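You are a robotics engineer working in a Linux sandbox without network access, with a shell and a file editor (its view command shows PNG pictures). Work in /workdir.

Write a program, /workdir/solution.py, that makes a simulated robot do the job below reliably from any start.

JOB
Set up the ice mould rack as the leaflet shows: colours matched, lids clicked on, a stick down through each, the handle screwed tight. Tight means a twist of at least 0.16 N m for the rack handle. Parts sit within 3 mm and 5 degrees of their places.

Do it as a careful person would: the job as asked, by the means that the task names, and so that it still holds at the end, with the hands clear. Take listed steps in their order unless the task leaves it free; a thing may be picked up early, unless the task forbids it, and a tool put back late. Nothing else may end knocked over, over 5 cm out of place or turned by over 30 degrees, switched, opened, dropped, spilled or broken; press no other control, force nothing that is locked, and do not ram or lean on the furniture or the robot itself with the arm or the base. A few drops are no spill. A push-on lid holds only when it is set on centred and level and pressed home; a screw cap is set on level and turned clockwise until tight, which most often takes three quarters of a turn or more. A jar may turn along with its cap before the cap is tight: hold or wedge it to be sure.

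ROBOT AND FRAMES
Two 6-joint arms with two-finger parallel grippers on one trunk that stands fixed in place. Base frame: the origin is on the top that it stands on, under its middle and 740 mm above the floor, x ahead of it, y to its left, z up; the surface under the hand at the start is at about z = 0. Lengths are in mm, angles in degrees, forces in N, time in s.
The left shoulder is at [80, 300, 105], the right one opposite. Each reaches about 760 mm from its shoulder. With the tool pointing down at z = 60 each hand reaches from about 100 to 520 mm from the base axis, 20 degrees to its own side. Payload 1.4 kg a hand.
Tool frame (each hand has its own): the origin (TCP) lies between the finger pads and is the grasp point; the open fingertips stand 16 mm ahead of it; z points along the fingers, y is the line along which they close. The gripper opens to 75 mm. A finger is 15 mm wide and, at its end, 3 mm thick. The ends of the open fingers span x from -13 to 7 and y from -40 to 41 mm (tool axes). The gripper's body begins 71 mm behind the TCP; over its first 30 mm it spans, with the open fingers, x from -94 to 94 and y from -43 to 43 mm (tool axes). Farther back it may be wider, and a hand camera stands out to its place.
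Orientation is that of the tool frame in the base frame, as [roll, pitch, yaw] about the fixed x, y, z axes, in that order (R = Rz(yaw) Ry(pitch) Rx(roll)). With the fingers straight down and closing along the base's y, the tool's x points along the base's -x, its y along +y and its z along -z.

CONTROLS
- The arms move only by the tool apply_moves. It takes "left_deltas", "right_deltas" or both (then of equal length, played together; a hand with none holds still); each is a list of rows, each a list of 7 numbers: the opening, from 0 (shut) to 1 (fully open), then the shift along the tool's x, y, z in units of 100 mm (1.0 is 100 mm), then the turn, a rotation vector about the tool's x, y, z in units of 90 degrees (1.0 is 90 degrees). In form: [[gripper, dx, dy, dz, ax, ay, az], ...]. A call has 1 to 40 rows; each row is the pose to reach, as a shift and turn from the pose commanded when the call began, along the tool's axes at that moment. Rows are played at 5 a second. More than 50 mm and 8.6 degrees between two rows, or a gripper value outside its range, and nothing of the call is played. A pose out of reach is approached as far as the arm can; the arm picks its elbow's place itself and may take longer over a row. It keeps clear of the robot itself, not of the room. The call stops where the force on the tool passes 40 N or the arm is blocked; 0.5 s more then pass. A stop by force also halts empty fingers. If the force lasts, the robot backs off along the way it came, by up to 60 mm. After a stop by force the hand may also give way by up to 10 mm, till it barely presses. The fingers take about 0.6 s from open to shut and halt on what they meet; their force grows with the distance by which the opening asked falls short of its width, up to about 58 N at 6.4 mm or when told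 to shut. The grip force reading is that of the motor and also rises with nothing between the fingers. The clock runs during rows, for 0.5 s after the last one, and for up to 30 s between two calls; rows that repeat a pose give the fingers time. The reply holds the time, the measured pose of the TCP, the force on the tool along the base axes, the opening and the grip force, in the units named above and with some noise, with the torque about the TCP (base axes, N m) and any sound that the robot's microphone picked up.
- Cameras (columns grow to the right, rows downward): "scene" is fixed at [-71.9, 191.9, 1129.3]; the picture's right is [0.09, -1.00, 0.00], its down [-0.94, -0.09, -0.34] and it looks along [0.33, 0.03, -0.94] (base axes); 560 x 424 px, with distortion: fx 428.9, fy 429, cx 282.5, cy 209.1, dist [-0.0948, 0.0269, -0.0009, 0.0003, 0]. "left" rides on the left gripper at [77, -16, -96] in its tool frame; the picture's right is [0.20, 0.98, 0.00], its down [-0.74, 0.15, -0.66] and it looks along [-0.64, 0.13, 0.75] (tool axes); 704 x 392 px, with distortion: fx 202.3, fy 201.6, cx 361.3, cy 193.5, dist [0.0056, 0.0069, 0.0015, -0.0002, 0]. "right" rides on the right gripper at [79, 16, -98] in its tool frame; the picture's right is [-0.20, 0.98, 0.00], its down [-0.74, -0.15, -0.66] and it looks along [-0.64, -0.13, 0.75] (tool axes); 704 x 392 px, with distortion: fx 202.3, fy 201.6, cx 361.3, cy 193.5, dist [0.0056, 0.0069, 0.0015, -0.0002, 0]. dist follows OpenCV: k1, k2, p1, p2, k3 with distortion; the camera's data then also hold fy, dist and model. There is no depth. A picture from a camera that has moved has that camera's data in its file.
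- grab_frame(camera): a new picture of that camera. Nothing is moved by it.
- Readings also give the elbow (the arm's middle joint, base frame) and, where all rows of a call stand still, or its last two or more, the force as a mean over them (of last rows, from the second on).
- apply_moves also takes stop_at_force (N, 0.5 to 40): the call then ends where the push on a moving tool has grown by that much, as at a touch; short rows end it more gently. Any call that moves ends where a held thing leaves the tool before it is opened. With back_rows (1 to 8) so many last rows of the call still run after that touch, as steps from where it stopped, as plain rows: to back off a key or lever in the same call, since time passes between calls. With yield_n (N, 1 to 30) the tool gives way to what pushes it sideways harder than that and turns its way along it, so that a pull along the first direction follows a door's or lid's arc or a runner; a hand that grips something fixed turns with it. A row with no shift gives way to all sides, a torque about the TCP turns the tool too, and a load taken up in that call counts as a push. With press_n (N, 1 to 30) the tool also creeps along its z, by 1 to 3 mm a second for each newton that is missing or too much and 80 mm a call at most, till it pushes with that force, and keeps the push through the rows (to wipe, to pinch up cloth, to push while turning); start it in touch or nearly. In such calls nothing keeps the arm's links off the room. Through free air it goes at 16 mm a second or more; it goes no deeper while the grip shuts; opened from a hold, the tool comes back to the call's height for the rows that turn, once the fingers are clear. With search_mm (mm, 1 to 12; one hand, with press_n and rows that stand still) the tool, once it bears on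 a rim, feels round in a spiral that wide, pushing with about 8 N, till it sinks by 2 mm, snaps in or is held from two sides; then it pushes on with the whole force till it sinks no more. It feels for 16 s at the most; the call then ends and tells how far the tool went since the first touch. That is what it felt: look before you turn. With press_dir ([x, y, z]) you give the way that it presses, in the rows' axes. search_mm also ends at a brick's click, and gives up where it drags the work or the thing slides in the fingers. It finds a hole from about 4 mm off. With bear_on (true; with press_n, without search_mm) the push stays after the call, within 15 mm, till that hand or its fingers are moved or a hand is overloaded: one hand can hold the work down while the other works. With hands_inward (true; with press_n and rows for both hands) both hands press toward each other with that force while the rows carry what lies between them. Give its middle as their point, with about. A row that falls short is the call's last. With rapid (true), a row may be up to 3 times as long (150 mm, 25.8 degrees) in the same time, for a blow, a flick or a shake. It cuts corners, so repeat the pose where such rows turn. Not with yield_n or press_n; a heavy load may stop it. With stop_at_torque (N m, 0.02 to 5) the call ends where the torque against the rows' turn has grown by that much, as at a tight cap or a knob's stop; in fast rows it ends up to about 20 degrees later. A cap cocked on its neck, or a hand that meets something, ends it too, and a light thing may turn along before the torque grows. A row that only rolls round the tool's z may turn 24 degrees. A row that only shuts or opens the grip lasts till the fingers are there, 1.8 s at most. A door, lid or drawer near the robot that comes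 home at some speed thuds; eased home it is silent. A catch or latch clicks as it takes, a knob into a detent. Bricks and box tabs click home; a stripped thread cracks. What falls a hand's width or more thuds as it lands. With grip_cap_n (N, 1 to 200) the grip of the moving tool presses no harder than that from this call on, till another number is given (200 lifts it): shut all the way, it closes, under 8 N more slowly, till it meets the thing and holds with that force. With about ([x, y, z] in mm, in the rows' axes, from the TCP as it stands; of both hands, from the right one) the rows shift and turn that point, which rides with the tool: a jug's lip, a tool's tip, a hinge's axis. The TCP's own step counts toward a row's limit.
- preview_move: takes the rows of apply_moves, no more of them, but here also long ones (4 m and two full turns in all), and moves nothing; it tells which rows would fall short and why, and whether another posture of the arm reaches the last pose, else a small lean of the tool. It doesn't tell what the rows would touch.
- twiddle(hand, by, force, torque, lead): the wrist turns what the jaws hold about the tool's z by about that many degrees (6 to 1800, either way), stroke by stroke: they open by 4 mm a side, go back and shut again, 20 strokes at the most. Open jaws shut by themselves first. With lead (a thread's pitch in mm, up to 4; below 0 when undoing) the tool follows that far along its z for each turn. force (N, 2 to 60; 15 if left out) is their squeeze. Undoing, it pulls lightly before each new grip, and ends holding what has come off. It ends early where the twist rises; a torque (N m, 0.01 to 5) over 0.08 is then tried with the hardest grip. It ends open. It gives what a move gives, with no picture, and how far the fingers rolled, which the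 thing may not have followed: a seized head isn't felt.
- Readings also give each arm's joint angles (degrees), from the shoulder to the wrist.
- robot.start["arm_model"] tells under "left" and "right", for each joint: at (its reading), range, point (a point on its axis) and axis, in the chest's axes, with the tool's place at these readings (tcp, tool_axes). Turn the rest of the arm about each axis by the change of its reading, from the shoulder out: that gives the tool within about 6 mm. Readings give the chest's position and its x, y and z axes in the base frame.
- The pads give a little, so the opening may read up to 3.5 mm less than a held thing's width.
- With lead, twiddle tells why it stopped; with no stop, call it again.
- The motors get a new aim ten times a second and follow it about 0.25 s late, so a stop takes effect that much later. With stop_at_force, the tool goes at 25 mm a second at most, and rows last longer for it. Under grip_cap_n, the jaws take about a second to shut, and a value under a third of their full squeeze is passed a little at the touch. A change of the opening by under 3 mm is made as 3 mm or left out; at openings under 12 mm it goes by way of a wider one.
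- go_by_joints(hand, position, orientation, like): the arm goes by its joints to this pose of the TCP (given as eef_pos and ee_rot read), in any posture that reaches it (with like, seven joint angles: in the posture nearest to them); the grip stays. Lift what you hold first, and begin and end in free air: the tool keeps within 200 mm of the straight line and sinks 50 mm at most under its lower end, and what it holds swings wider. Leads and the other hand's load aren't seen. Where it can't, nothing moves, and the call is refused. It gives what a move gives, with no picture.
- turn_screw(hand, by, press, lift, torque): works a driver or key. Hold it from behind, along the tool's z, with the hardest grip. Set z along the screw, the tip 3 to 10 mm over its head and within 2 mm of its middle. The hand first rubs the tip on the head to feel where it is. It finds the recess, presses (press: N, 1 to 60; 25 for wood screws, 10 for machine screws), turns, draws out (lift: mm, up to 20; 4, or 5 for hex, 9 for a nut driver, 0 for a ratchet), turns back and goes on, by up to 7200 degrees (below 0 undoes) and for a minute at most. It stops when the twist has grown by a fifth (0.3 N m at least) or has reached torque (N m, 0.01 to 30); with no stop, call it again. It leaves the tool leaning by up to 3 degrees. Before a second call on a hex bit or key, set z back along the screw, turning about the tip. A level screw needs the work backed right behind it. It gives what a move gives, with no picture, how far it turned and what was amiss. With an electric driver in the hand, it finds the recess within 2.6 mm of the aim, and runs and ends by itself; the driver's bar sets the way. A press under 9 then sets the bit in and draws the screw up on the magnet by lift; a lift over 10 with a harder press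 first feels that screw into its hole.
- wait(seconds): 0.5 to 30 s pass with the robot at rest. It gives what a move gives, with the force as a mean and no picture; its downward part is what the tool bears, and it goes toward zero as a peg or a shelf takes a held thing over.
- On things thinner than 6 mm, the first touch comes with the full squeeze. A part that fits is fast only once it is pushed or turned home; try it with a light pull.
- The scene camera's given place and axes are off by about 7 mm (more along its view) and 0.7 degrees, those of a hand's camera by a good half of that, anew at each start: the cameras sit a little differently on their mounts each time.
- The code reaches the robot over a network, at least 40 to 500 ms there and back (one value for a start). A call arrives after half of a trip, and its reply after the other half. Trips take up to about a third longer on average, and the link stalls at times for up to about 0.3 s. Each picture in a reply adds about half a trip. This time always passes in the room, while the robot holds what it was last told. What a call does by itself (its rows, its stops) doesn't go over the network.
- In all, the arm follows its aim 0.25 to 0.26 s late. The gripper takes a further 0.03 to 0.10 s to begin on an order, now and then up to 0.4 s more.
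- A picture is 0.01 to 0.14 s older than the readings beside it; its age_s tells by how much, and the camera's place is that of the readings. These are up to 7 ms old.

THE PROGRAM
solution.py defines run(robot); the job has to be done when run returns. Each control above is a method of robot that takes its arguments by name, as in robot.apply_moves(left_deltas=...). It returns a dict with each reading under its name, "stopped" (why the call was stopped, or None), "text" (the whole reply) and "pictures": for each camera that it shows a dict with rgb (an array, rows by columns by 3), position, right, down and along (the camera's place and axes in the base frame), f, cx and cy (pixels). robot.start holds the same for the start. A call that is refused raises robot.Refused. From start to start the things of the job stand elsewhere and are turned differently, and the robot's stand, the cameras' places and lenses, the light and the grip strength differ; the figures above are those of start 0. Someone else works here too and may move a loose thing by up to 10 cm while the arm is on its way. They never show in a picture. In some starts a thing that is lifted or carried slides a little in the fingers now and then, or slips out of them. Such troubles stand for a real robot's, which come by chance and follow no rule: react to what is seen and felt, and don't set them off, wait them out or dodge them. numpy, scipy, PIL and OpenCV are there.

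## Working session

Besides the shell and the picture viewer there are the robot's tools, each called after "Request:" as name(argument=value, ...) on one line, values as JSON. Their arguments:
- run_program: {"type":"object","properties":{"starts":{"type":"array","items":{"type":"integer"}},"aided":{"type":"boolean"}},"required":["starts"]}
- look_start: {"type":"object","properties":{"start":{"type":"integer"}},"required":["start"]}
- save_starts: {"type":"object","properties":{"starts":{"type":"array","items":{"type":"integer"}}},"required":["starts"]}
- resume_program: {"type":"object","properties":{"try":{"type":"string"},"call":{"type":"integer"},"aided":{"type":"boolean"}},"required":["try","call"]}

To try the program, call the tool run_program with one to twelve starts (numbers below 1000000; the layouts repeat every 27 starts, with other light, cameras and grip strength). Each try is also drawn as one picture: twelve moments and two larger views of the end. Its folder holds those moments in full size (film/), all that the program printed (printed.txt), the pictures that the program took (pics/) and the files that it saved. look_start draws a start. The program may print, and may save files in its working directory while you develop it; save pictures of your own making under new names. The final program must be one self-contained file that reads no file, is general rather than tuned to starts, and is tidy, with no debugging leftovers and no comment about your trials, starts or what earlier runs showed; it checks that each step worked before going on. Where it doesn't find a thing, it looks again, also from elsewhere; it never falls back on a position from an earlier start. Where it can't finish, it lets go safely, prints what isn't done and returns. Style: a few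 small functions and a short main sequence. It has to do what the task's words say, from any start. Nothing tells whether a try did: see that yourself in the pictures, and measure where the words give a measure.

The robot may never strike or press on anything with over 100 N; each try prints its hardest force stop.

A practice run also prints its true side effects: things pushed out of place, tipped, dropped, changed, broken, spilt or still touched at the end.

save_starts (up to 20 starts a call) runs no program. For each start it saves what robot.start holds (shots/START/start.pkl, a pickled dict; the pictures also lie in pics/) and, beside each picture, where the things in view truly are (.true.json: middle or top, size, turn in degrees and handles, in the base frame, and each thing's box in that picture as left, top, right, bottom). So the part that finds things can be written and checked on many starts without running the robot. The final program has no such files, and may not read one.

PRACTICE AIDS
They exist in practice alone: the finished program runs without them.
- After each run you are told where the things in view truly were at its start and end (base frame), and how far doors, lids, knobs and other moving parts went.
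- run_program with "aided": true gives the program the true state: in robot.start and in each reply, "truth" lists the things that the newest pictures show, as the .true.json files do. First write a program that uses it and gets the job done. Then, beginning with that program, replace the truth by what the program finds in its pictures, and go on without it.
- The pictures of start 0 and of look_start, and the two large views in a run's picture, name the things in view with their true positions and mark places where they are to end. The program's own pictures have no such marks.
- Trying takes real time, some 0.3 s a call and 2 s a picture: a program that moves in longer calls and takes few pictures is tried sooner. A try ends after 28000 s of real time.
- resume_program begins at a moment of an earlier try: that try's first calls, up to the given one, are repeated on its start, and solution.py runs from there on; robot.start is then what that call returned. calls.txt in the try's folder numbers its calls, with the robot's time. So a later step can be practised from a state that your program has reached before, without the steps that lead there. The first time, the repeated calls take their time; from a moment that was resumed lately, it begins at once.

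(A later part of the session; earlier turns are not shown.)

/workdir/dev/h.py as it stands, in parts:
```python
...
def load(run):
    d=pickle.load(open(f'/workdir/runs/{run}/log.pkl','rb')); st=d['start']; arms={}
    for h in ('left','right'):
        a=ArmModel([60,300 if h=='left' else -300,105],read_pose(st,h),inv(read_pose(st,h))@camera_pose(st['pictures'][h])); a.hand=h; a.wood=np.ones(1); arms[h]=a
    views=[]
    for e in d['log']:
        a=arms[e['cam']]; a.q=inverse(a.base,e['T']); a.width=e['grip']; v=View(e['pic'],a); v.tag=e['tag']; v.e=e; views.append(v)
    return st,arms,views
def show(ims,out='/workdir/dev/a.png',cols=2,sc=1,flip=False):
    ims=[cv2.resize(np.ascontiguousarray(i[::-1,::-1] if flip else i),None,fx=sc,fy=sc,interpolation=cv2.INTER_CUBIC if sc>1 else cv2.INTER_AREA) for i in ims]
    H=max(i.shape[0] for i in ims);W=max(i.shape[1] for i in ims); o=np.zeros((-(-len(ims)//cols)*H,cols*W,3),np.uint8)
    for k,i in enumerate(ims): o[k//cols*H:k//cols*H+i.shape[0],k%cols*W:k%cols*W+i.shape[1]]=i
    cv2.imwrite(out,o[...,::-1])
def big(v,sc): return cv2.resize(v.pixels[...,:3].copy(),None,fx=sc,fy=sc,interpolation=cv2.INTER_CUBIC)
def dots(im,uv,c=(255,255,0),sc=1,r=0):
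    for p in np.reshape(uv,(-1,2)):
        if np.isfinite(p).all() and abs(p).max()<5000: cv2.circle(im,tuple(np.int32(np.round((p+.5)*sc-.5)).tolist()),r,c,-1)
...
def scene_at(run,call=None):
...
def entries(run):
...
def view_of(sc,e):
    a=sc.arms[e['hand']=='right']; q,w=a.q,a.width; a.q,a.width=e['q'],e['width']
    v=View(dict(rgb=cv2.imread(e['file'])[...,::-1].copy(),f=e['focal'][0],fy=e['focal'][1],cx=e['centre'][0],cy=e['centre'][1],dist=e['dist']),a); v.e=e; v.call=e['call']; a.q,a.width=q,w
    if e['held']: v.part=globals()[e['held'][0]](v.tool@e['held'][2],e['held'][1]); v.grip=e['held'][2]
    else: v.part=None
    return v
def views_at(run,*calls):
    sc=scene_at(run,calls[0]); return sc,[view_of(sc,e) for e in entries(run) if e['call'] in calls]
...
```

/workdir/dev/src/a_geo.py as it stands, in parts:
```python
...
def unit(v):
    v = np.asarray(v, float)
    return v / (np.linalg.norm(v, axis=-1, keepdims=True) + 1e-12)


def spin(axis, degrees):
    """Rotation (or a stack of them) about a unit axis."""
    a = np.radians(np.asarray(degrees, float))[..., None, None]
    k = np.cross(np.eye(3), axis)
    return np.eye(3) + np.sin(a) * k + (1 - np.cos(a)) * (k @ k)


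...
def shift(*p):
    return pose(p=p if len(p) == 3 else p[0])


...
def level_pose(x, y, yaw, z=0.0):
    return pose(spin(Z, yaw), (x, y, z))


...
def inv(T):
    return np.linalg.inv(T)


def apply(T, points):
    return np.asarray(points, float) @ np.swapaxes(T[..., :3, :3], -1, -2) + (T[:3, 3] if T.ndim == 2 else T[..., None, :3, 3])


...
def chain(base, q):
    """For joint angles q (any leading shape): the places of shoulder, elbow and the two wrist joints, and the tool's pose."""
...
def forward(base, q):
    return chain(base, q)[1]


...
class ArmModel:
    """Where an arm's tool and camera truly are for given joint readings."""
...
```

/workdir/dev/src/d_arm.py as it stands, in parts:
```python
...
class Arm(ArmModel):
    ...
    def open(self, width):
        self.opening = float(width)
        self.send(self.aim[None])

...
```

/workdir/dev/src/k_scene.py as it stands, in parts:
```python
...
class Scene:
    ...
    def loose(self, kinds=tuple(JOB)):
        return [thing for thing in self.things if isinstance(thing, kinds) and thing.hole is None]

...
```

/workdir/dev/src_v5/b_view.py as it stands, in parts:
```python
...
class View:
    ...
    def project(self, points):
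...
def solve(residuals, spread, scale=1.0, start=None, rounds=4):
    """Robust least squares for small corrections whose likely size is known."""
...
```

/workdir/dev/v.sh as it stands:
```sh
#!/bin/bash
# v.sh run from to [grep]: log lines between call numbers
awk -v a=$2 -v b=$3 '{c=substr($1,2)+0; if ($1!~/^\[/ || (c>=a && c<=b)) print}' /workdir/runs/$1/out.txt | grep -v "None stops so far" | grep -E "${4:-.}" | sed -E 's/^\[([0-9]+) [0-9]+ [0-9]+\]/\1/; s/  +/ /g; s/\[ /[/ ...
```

```bash
cd /workdir/dev; cat > t58.py <<'E'
from h import *
from scipy.optimize import least_squares
from scipy.sparse import lil_matrix
R=pickle.load(open('obs.pkl','rb')); G=[]
for s,o,arms,c0 in R:
    for h,(base,first,mount,err) in arms.items():
        a=ArmModel.__new__(ArmModel); a.base,a.first,a.given_mount,a.errors=base,first,mount,err
        O=[x for x in o if x[0]==h]
        G.append(dict(s=s,h=h,a=a,q=np.array([x[3] for x in O]),p=np.array([x[4] for x in O]),t=np.array([x[5] for x in O]),kind=np.array([x[2] for x in O]),call=np.array([x[1] for x in O]),c0=c0))
def feats(q):
    J,T=chain(0,q); yaw=spin(Z,q[...,0]); ay=yaw@Y; com=apply(T,[(-25,0,-110)])[...,0,:] if T.ndim>2 else apply(T,(-25,0,-110))
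    def tq(axis,p,m): return (np.cross(m-p,-Z)*axis).sum(-1)/300
    a5=(yaw@spin(Y,q[...,1]+q[...,2]+q[...,3]-90))@Z
    return np.stack([tq(ay,J[0],J[1]),tq(ay,J[1],J[2]),tq(ay,J[2],com),tq(a5,J[3],com),tq(T[...,:3,2],T[...,:3,3]+T[...,:3,0]*-44,com)],-1)
TERMS=[(1,0),(1,1),(1,2),(2,1),(2,2),(3,2),(4,3),(5,4)]
def sag(q,g):
    F=feats(q); d=np.zeros(q.shape)
    for (j,k),c in zip(TERMS,g): d[...,j]+=c*F[...,k]
    return d
def res(D,e,g,sel=slice(None)):
    a=D['a']; q=D['q'][sel]; d0=sag(a.first,g)
    cam=forward(e[6:9]+g[-1]*Z+forward(a.base,a.first)[:3,3]-forward(0,a.first+e[:6])[:3,3],q+e[:6]+sag(q,g)-d0)@a.mount(e)
    p=(inv(cam)@np.c_[D['t'][sel],np.ones(len(q))][...,None])[:,:3,0]; o=D['p'][sel]; r=p-o; u=unit(o); al=(r*u).sum(1,keepdims=True); dist=np.linalg.norm(o,axis=1,keepdims=True)
    return np.c_[(r-al*u)/(0.7+dist/400),al/(1+dist/40)],cam
def fit(mask):
    NG=len(TERMS)+1
    def f(x):
        g=x[:NG]*mask; out=[x[:NG]/5]
        for n,D in enumerate(G): e=x[NG+15*n:NG+15*n+15]; out+=[res(D,e,g)[0].ravel(),e/ArmModel.SPREAD]
        return np.concatenate(out)
    x=np.r_[np.zeros(NG),np.concatenate([D['a'].errors for D in G])]; S=lil_matrix((len(f(x)),len(x)),dtype=int); S[:,:NG]=1; i=NG
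    for n,D in enumerate(G): k=len(D['q'])*4+15; S[i:i+k,NG+15*n:NG+15*n+15]=1; i+=k
    for it in range(6):
        r=f(x); Jm=np.zeros((len(r),len(x))); Sd=S.toarray()
        for k in range(NG): y=x.copy(); y[k]+=1e-4; Jm[:,k]=(f(y)-r)/1e-4
        for k in range(15):
            y=x.copy(); y[NG+k::15]+=1e-4; Jm[:,NG+k::15]=((f(y)-r)/1e-4)[:,None]*Sd[:,NG+k::15]
        w=1/(1+r**2/2); x=x-np.linalg.solve(Jm.T@(Jm*w[:,None])+1e-6*np.eye(len(x)),Jm.T@(w*r))
    r=f(x); print('cost',np.log1p(r**2/2).sum().round(1),'g',x[:NG]*mask); return x[:NG]*mask,x[NG:].reshape(-1,15)
if __name__=='__main__':
    out=[]
    for mask in ([0]*9,[0]*8+[1],[1]*9):
        g,E=fit(np.array(mask)); out.append((g,E)); print(' mean',E.mean(0),'\n sd',E.std(0))
    pickle.dump(out,open('fit.pkl','wb'))
E
time python3 t58.py
```

```text
cost 1789.0 g [0. 0. 0. 0. 0. 0. 0. 0. 0.]
 mean [ 0.21  0.59  0.08  0.21 -0.39  0.68  0.77 -0.35 -1.59 -0.75 -0.52 -1.94 -0.27  0.07  0.1 ] 
 sd [0.34 0.49 0.31 2.16 1.06 1.49 1.12 0.77 1.55 1.35 1.86 4.44 0.21 0.2  0.18]
cost 1785.4 g [ 0.    0.    0.    0.    0.    0.    0.    0.   -1.43]
 mean [ 0.21  0.59  0.08  0.21 -0.39  0.68  0.77 -0.33 -0.28 -0.75 -0.45 -2.   -0.26  0.07  0.1 ] 
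 sd [0.34 0.48 0.31 2.17 1.06 1.49 1.11 0.75 1.48 1.35 1.86 4.44 0.21 0.21 0.18]
cost 1598.0 g [ 0.66  1.55  0.82  1.18 -0.85  1.07  0.85 -2.   -1.86]
 mean [ 0.23  0.19  0.27  0.24 -0.42  0.68  0.3   0.09 -0.14 -0.86  0.01 -1.27 -0.05  0.09  0.14] 
 sd [0.33 0.34 0.31 2.09 1.05 1.49 0.87 0.67 1.13 1.32 1.9  4.2  0.21 0.2  0.17]
real	0m24.772s
user	0m26.527s
sys	0m0.538s
```

```bash
cd /workdir/dev; cat > t59.py <<'E'
from t58 import *
out=pickle.load(open('fit.pkl','rb')); gf,Ef=out[2]
def tcp(D,e,g,q):
    a=D['a']; return forward(e[6:9]+g[-1]*Z+forward(a.base,a.first)[:3,3]-forward(0,a.first+e[:6])[:3,3],q+e[:6]+sag(q,g)-sag(a.first,g))
def evaluate(g,spread,mean=0,use=('rack',),label=''):
    P=[];Zs=[];Rch=[];H=[]
    for D,ef in zip(G,Ef):
        cal=np.isin(D['kind'],use)&(D['call']<=D['c0']); late=D['call']>D['c0']
        if not late.any() or not cal.any(): continue
        D2=dict(D); t0=D['t'].copy(); isr=D['kind']=='rack'; c=t0[isr].mean(0)*(1,1,0)
        def f(x):
            D2['t']=t0.copy(); D2['t'][isr]=apply(shift(c)@level_pose(*x[15:])@shift(-c),t0[isr]); return res(D2,x[:15]+mean,g,cal)[0].ravel()
        x=np.r_[D['a'].errors,0,0,0]
        for sc in (3,1): x=solve(f,np.r_[spread,40,40,8] if D['h']=='left' else np.r_[spread,1,1,.2],sc,x)
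        e=x[:15]+mean; r,cam=res(D,e,g,late); dist=np.linalg.norm(D['p'][late],axis=1); near=dist<260
        P+=list((np.linalg.norm(r[:,:3],axis=1)*(0.7+dist/400))[near]); q=D['q'][late][near]
        d=(tcp(D,e,g,q)-tcp(D,ef,gf,q))[:,:3,3]; Zs+=list(d); Rch+=list(np.linalg.norm(forward(0,q)[:,:2,3],axis=1))
    P,Zs,Rch=map(np.array,(P,Zs,Rch))
    print(label,'perp median/90%',np.percentile(P,(50,90)),*[f'| r<{b}: z {Zs[m,2].mean():.1f}+-{Zs[m,2].std():.1f} xy {np.linalg.norm(Zs[m,:2],axis=1).mean():.1f}' for a,b in((0,250),(250,350),(350,450),(450,700)) for m in [(Rch>a)&(Rch<b)]])
evaluate(np.zeros(9),ArmModel.SPREAD,label='now')
evaluate(gf,ArmModel.SPREAD,label='sag')
S=np.array([.4,.4,.4,2.5,1.5,2,1,1,1.2,2,2,4.5,.3,.3,.3])
evaluate(gf,S,label='sag tight')
evaluate(np.zeros(9),S,out[0][1].mean(0),label='mean tight')
print(Ef[:,:9].round(1))
E
time python3 t59.py
```

```text
now perp median/90% [1.62 3.38] | r<250: z 1.4+-0.5 xy 1.4 | r<350: z 1.9+-0.6 xy 1.2 | r<450: z 2.8+-0.9 xy 1.7 | r<700: z 1.3+-1.7 xy 1.1
sag perp median/90% [1.42 3.01] | r<250: z 0.9+-0.3 xy 1.2 | r<350: z 0.7+-0.4 xy 1.1 | r<450: z 0.4+-0.5 xy 1.5 | r<700: z 0.3+-0.7 xy 0.9
sag tight perp median/90% [1.43 3.02] | r<250: z 0.6+-0.2 xy 1.2 | r<350: z 0.5+-0.3 xy 1.1 | r<450: z 0.2+-0.5 xy 1.5 | r<700: z 0.3+-0.8 xy 1.1
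mean tight perp median/90% [1.78 3.26] | r<250: z 0.7+-0.3 xy 2.0 | r<350: z 0.7+-0.4 xy 1.7 | r<450: z 1.1+-0.6 xy 1.6 | r<700: z 0.6+-1.2 xy 1.1
[[ 0.3  0.1  0.1  3.2 -0.5  0.8 -0.3  0.4  1. ]
 [-0.   0.4  0.8  2.1  1.1  1.7  2.   1.1 -1.6]
 [ 0.8 -0.1 -0.  -2.8 -2.4  1.8 -0.6 -1.  -0.2]
 [ 0.1  0.5  0.5 -0.5 -0.2  0.6  0.6 -0.1 -0.3]
 [ 0.1 -0.1  1.1  3.8 -0.6  1.  -0.4  0.9  0.3]
 [ 0.   0.2  0.3  2.4  0.6 -0.   0.1 -0.9  0.7]
 [ 0.3  0.4  0.1 -1.3 -0.5 -2.4  0.6 -0.6 -0.2]
 [ 0.6 -0.2  0.7 -2.8 -1.9  0.1  1.4 -0.5 -0.2]
 [ 0.6  0.   0.3 -4.6 -1.7  1.4  0.3  0.3 -0.4]
 [ 0.1  0.1  0.2  0.6  0.1 -1.3  0.3  0.4  1.4]
 [ 0.3  0.   0.5  0.7 -0.7  1.5  0.2 -0.3  0.5]
 [-0.7  0.6 -0.4 -1.7  2.4  1.4 -0.2  0.8 -2.3]
 [ 0.1 -0.1  0.   0.9 -0.1 -0.2 -0.7  0.   0.9]
 [ 0.3  1.1 -0.1 -2.8 -0.4  1.2  1.  -1.  -2.4]
 [ 0.5 -0.3  0.1  2.  -1.3 -0.8 -1.1 -0.4  0.5]
 [ 0.9 -0.   0.4  0.4 -2.2  3.1  0.7  0.3  1.3]
 [ 0.2  0.   0.4  1.3 -0.1  3.1 -0.2 -0.2  0.6]
 [ 0.2  0.8  0.1  3.2 -0.4 -1.5 -0.5 -0.8 -0.5]
 [-0.1  0.3  0.1  0.4  0.4  0.  -0.3 -0.2  0.5]
 [ 0.2  0.7  0.2 -1.1 -0.6 -1.   0.9  1.3 -3. ]
 [ 0.1 -0.2  0.5  0.5  0.   2.2 -0.1  0.2  0.4]
 [ 0.2  0.1  0.2  0.3 -0.5  0.4  0.8  1.  -0.3]
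 [-0.1 -0.1  0.3  1.2  0.7  3.5  0.1  0.7  0.6]
 [ 0.6  0.3  0.3  0.5 -1.1 -0.4  2.8  0.7 -0.7]]
real	0m24.889s
user	0m24.986s
sys	0m0.032s
```

```bash
cd /workdir/dev; W=150 ./v.sh 030_start128 470 497 | grep -v "in hand\|rack"; W=150 ./v.sh 030_start128 520 580 | grep -v "in hand\|rack"| head -40; cat > t54.py <<'E'
from h import *
ims=[]
run='030_start128'
for e in entries(run):
    if 474<=e['call']<=520:
        sc=scene_at(run,e['call']); v=view_of(sc,e); im=big(v,1); cv2.putText(im,f"{e['call']} {e['hand']}",(5,25),0,.8,(255,0,0),2)
        for t in sc.loose(Stick): dots(im,v.project(apply(t.place,t.spine)),(0,255,255))
        ims.append(im)
print(len(ims)); show(ims[:2]+ims[4:8],cols=2,sc=.8)
E
python3 t54.py
```

```text
471 PLACED stick 2
471 choose stick [393. -71. 65.] 0.00 left 17 4
473 check stick [392.8 -70.1 65. ] 0.74 0.81
473 choose stick [392.8 -70.1 65. ] 0.74 left 17 4
475 hover stick [-0.5 -0.4 -1.7 -0.5 0.4 -0. ] 0.56
484 shut 1.40 2 [1.6 -0.6 1.7 0.3 0.2 -0.1] [2.6 -1.9 1.8]
487 deliver stick 4 [-23.6 -0.7 102.7 70. -16.6 64. ]
489 truly [319.3 173.4 160.9] stick [320, 173, 167] y-91 t2 | mould [320, 174, 41] y-167 t0
491 lowered [0.1 -0.2 32.3] [0.8 -1.2 18.8] [1.2 0. 3.5]
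492 >> apply_moves None the left tool went since the first touch: [0.0, -2.1, -0.8]
492 sought -22.29
495 slid 0.00
520 check stick [369.5 -5.2 65. ] 0.02 0.20
527 relocated stick [392 -104 65] t0 1.00 | stick [371 4 65] t0 1.00
527 choose stick [371. 3.7 65. ] 0.00 left 20 3
529 check stick [370.8 2.4 65. ] 0.05 0.23
536 relocated stick [389 -100 65] t0 1.00 | stick [365 5 65] t0 1.00
536 choose stick [364.5 5.4 65. ] 0.00 left 20 3
538 check stick [364.6 -1.7 65. ] 0.01 0.22
545 relocated stick [392 -104 65] t0 1.00 | stick [373 -4 65] t0 1.00
545 choose stick [372.5 -4.3 65. ] 0.00 left 20 3
547 check stick [372.9 0.8 65. ] 0.03 0.32
554 relocated stick [392 -103 65] t0 1.00 | stick [368 0 65] t0 1.00
554 choose stick [368. 0.4 65. ] 0.00 left 20 3
556 check stick [368.1 1.2 65. ] 0.01 0.21
563 relocated stick [392 -105 65] t0 1.00 | stick [382 2 65] t0 1.00
563 choose stick [382.4 1.5 65. ] 0.00 left 20 3
565 check stick [382.4 1.7 65. ] 0.21 0.51
565 choose stick [382.4 1.7 65. ] 0.21 left 20 3
567 hover stick [-2.3 -7.8 0. 0. 0.3 -0. ] 0.81
573 shut 1.40 2 [-0.1 -0.5 -2.4 0.2 -0.3 -0. ] [2.1 -2.8 2.7]
576 deliver stick 3 [-20.7 -22.4 123.1 75.3 -8.2 67.4]
578 truly [229.8 251.5 159.3] stick [229, 249, 161] y-91 t3 | mould [229, 250, 41] y-114 t0 | lid [229, 250, 81] y-91 t0
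580 lowered [0.5 -0.4 31.5] [1.1 -0.6 13.4] [0. -0.4 0.1]
9
```

View /workdir/dev/a.png

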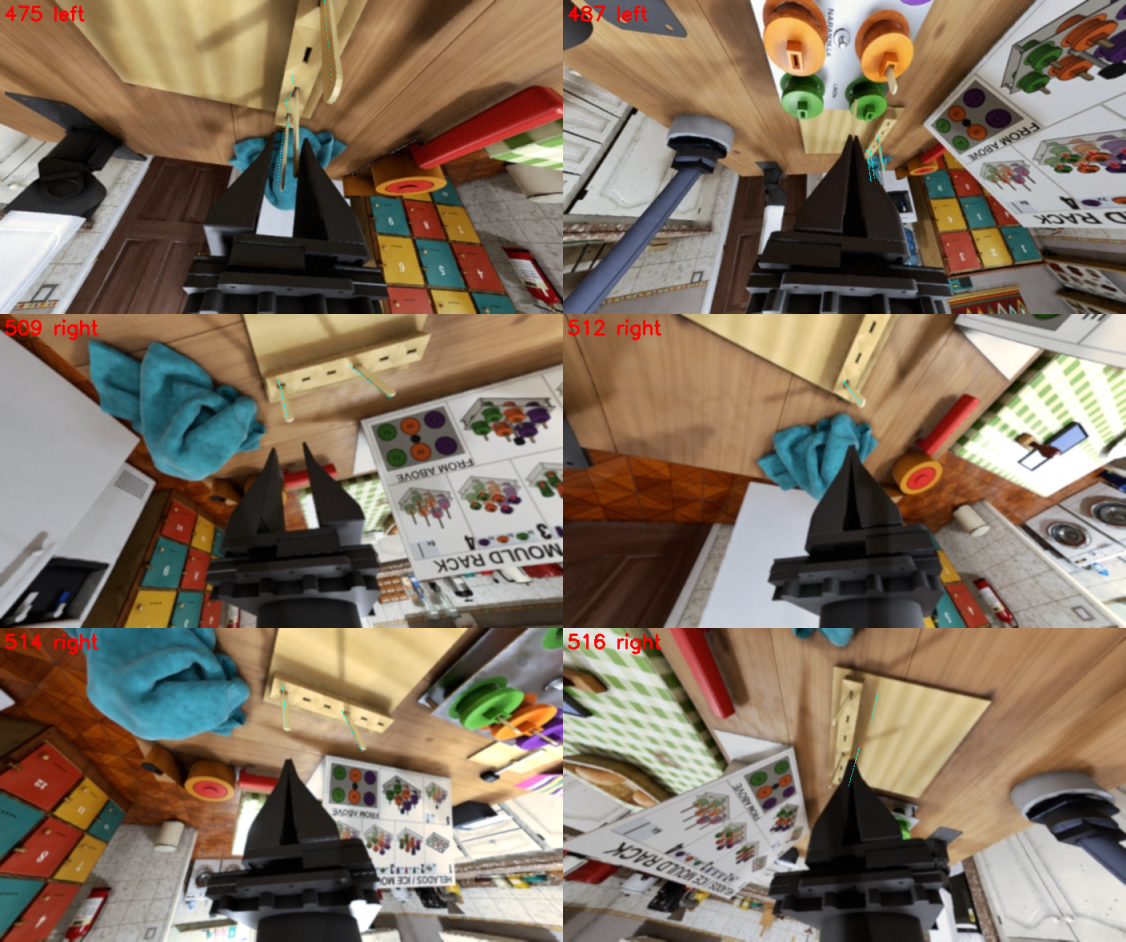

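```bash
cd /workdir/dev; W=170 ./v.sh 030_start122 0 420 | grep -v "in hand\|^... rack" | head -75; cat > t54.py <<'E'
from h import *
sc,V=views_at('030_start128',475); v=V[0]; a=big(v,5)[0:700,1400:2300]
sc,V=views_at('030_start120',359); v=V[0]; b=big(v,3)[0:700,300:1200]
show([a,b],cols=2,sc=.75)
E
python3 t54.py
```

```text
78 left [0. 0.2 0.7 4. -0.5 2. 0. -0. 0.1 -1.4 -4. 0.3 0.3 -0.2 -0. ]
78 right [-0.6 0.7 0.1 2.5 0.5 0.3 -3.9 -2.2 -1.8 -3. -0.6 -1.8 -0.2 0.2 0.1]
78 rack [287.5 101.3] 1.17 holder [393. -170.] 90.00
78 green lid [120 -140 11] t1 0.98 | purple lid [472 -245 5] t1 0.98 | purple lid [320 -166 16] t1 0.97 | green lid [246 -120 17] t0 0.91 | orange mould [90 482 42] t1 0.
78 leaflet [217.9 0.6 -1.8]
78 choose purple mould [323.4 362.9 45. ] 0.33 left 5 0
81 check purple mould [323.3 363.3 45.3] 0.54 0.69
81 choose purple mould [323.3 363.3 45.3] 0.54 left 5 0
83 hover purple mould [-0. 0.2 0.5 -0.1 0.3 -0. ] 0.64
88 shut 46.40 48 [-1.8 0.6 0.4 -0.2 -0.4 0.1] [0.7 0. 1.4]
91 rack [-1. -0. 0.3 -0. 0. -0.1] 1.00
91 deliver purple mould 0 [-26.4 11.7 101.3 62.6 0.2 4.2]
93 rack near [-1.5 0.7 0.5 -0. 0. 0.2] 0.97
93 truly [329.1 178.3 100.6] mould [329, 179, 96] y-134 t1
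98 lowered [-0.7 -0.1 47.9] [2. -1.3 1.1] [1.1 -1.2 1.4]
103 PLACED purple mould 0 [1.6 -1.1 0.2 -0.5 1. 0. ] 1.00 mould [331, 179, 41] y-135 t0
103 choose orange mould [90.2 482. 42.1] 0.91 left 5 2
105 check orange mould [90.6 482.3 41.6] 1.05 0.99
105 choose orange mould [90.6 482.3 41.6] 1.05 left 5 2
107 hover orange mould [0.4 -0.8 1.7 -0.1 0.3 -0. ] 0.93
112 shut 46.40 48 [-0.3 -0.9 -0.8 -0.1 -0.4 0.2] [0.6 0.4 1.8]
115 deliver orange mould 2 [-38.3 21.2 89.3 65.1 0.2 3.5]
117 truly [334.4 101.7 102.1] mould [333, 103, 99] y-152 t2
122 lowered [0.5 0.2 47.8] [0.8 -0.4 0.3] [1. -1.1 1.3]
127 PLACED orange mould 2 [-0.3 0.6 -0.4 -1. -0.6 0. ] 1.00 mould [334, 105, 41] y-153 t0
127 choose purple mould [540.9 399.1 32.9] 0.56 left 4 1
129 TROUBLE the arm did not get there
129 choose purple mould [540.9 399.1 32.9] 0.56 left 4 1
132 check purple mould [533.6 410.4 31.9] 0.59 0.12
139 relocated purple lid [472 -245 5] t1 0.98 | purple lid [320 -166 16] t1 0.97 | purple mould [638 -212 19] t85 0.50 | purple mould [620 -275 24] t93 0.47 | purple moul
139 choose purple mould [537. 405.6 39.6] 0.94 left 4 1
141 check purple mould [541.9 404.9 34.2] 1.05 0.80
141 choose purple mould [541.9 404.9 34.2] 1.05 left 4 1
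143 hover purple mould [-2.4 1.1 -1.1 -0.2 -0. -0. ] 0.03
143 TROUBLE the purple mould is not where it was
143 choose purple mould [539.4 406.1 33.2] 0.98 left 4 1
145 check purple mould [542.6 404.9 34.1] 1.26 0.84
145 choose purple mould [542.6 404.9 34.1] 1.26 left 4 1
147 TROUBLE the arm did not get there
147 choose purple mould [542.6 404.9 34.1] 1.26 left 4 1
149 check purple mould [541.4 407.7 36.2] 1.11 0.86
149 choose purple mould [541.4 407.7 36.2] 1.11 left 4 1
152 hover purple mould [2.7 0.1 2.1 -0.1 -0.1 -0. ] 0.84
161 shut 46.50 48 [-0.1 0.5 2.3 -0.2 0.3 -0. ] [-2.3 -1.1 -1.7]
164 deliver purple mould 1 [-38.4 -17.1 127.8 52.5 -0.3 3.5]
166 truly [235.4 175.9 101.2] mould [233, 177, 98] y-145 t1
174 lowered [0.6 -0.5 49.8] [1.2 0.2 1.5] [0.7 0.3 -0.3]
179 PLACED purple mould 1 [0.1 0.5 1.4 -0.8 -0.1 0. ] 1.00 mould [239, 178, 41] y-143 t0
179 TROUBLE there is no place to look from
181 check green mould [383.2 170.5 19.7] 90.56 0.89
183 check orange mould [150.1 440.2 25.4] 81.91 0.66
183 choose orange mould [150.1 440.2 25.4] 81.91 left 8 3
185 hover orange mould [0.4 -1.9 6.4 -2.8 -1.2 0.3] 0.79
190 shut 47.50 48 [-0.6 1.8 -1.3 -0.3 0.2 0.2] [0.8 -1.2 -0.1]
193 deliver orange mould 3 [-79.9 11.4 114.8 65.3 32.6 58.7]
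195 truly [239.7 101.4 102.5] mould [239, 105, 97] y-119 t6
199 lowered [0.2 0. 48.2] [21.2 4.4 32.9] [0.8 -1.4 12. ]
200 TROUBLE the orange mould did not go in
201 recover 47.90 47.90
203 deliver orange mould 3 [-80.5 12.4 114.6 65.5 33.9 57.4]
205 truly [241.5 100. 101.2] mould [231, 99, 102] y-125 t22
207 >> apply_moves stopped in row 7 (left hand): the held thing left the tool; the commanded pose is now the measured one stopped in row 7 (left hand): the held thing lef
207 TROUBLE stopped in row 7 (left hand): the held thing left the tool; the commanded pose is now the measured one
208 recover 36.00 36.00
210 deliver orange mould 3 [-80.5 12.3 114.6 65.7 34.4 57.4]
212 truly [243.2 102.9 101.9] mould [254, 108, 118] y-101 t57
217 lowered [0.8 0.9 47.8] [1.6 0.2 2.4] [0. 1.7 2.1]
222 PLACED orange mould 3 [2.8 1.3 -1.3 -0.4 0.2 -0. ] 0.40 mould [253, 108, 64] y-103 t56
225 check green mould [148.9 301.3 23.8] 83.93 0.71
225 gone handle [269.1 272.8 23.9] 0.00
232 relocated handle [271 273 27] t87 0.48
232 TROUBLE the handle seemed to be gone
232 no way green mould [148.9 301.3 23.8] green mould [383.2 170.5 19.7]
276 swept green mould [384 166 23] t84 0.99 | green mould [141 301 23] t86 0.78 | purple mould [623 -274 22] t93 0.49 | purple mould [627 -232 28] t85 0.39 | purple mould
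279 check green mould [382.9 166.4 19.9] 83.14 1.00
```

View /workdir/dev/a.png

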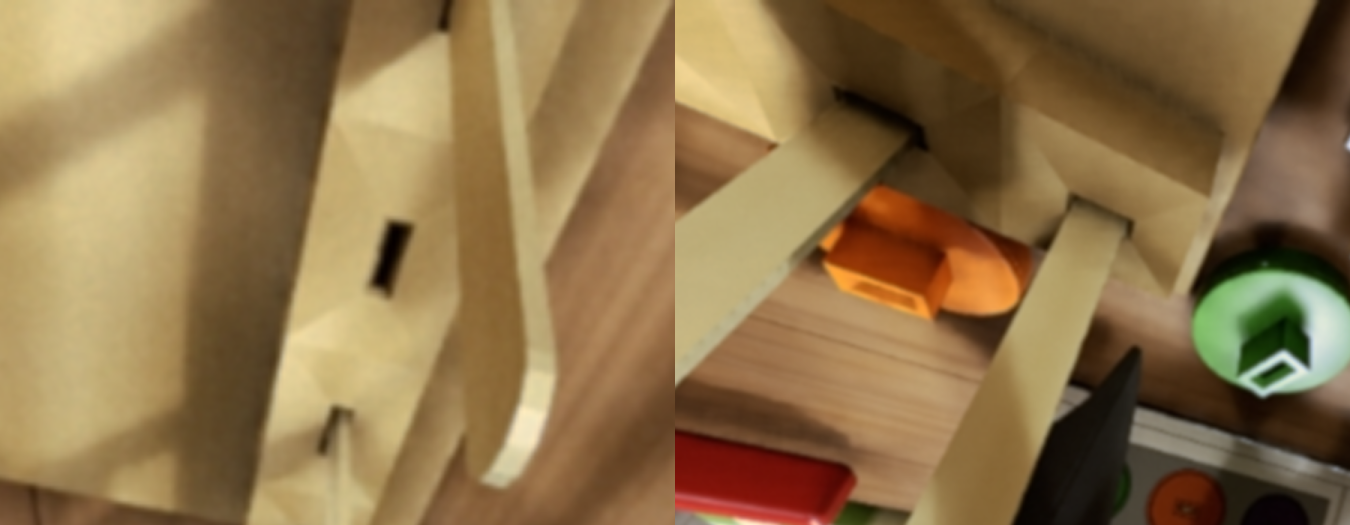

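```bash
cd /workdir/dev; ls; wc -l src/*.py; cp -r src src_v6; cat b.sh; cat ed.py
```

```text
a.png
b.png
b.sh
cal0.py
cal1.py
cal2.py
e1.py
e10.py
e11.py
e12.py
e13.py
e14.py
e15.py
e16.py
e17.py
e18.py
e19.py
e2.py
e20.py
e21.py
e22.py
e23.py
e3.py
e4.py
e5.py
e6.py
e7.py
e8.py
e9.py
ed.py
fit.pkl
fr.py
ft.sh
h.py
kin.py
m.py
mot.py
o1.txt
o2.txt
obs.pkl
parts0.pkl
prevB.pkl
selfx.pkl
sheet.py
sheet0.png
sheet1.png
sheet2.png
sheet3.png
sheet4.png
src
src_v1
src_v2
src_v3
src_v4
src_v5
t0.py
t1.py
t10.py
t11.py
t12.py
t13.py
t14.py
t15.py
t16.py
t17.py
t18.py
t19.py
t2.py
t20.py
t21.py
t22.py
t23.py
t24.py
t25.py
t26.py
t27.py
t28.py
t29.py
t3.py
t30.py
t31.py
t32.py
t33.py
t34.py
t35.py
t36.py
t37.py
t38.py
t39.py
t4.py
t40.py
t41.py
t42.py
t43.py
t44.py
t45.py
t46.py
t47.py
t48.py
t49.py
t5.py
t50.py
t51.py
t52.py
t53.py
t54.py
t55.py
t56.py
t57.py
t58.py
t59.py
t6.py
t7.py
t8.py
t9.py
tr.py
v.sh
ws.py
x_dev.py
x_mot.py
  185 src/a_geo.py
  187 src/b_view.py
   76 src/c_room.py
  217 src/d_arm.py
   56 src/e_plan.py
  312 src/f_things.py
  124 src/g_find.py
   66 src/h_table.py
  120 src/k_scene.py
   90 src/l_survey.py
  100 src/m_ways.py
  424 src/n_job.py
 1957 total
#!/bin/bash
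cd /workdir; cat dev/src/[a-w]_*.py dev/x_dev.py dev/$1.py > solution.py; python3 -m py_compile solution.py
def sub(f,*pairs):
    s=open('src/'+f).read()
    for a,b in pairs:
        assert s.count(a)==1,(f,a,s.count(a)); s=s.replace(a,b)
    open('src/'+f,'w').write(s)
def cut(f,a,b,new):
    s=open('src/'+f).read(); i=s.index(a); j=s.index(b,i) if b else len(s); open('src/'+f,'w').write(s[:i]+new+s[j:])
```

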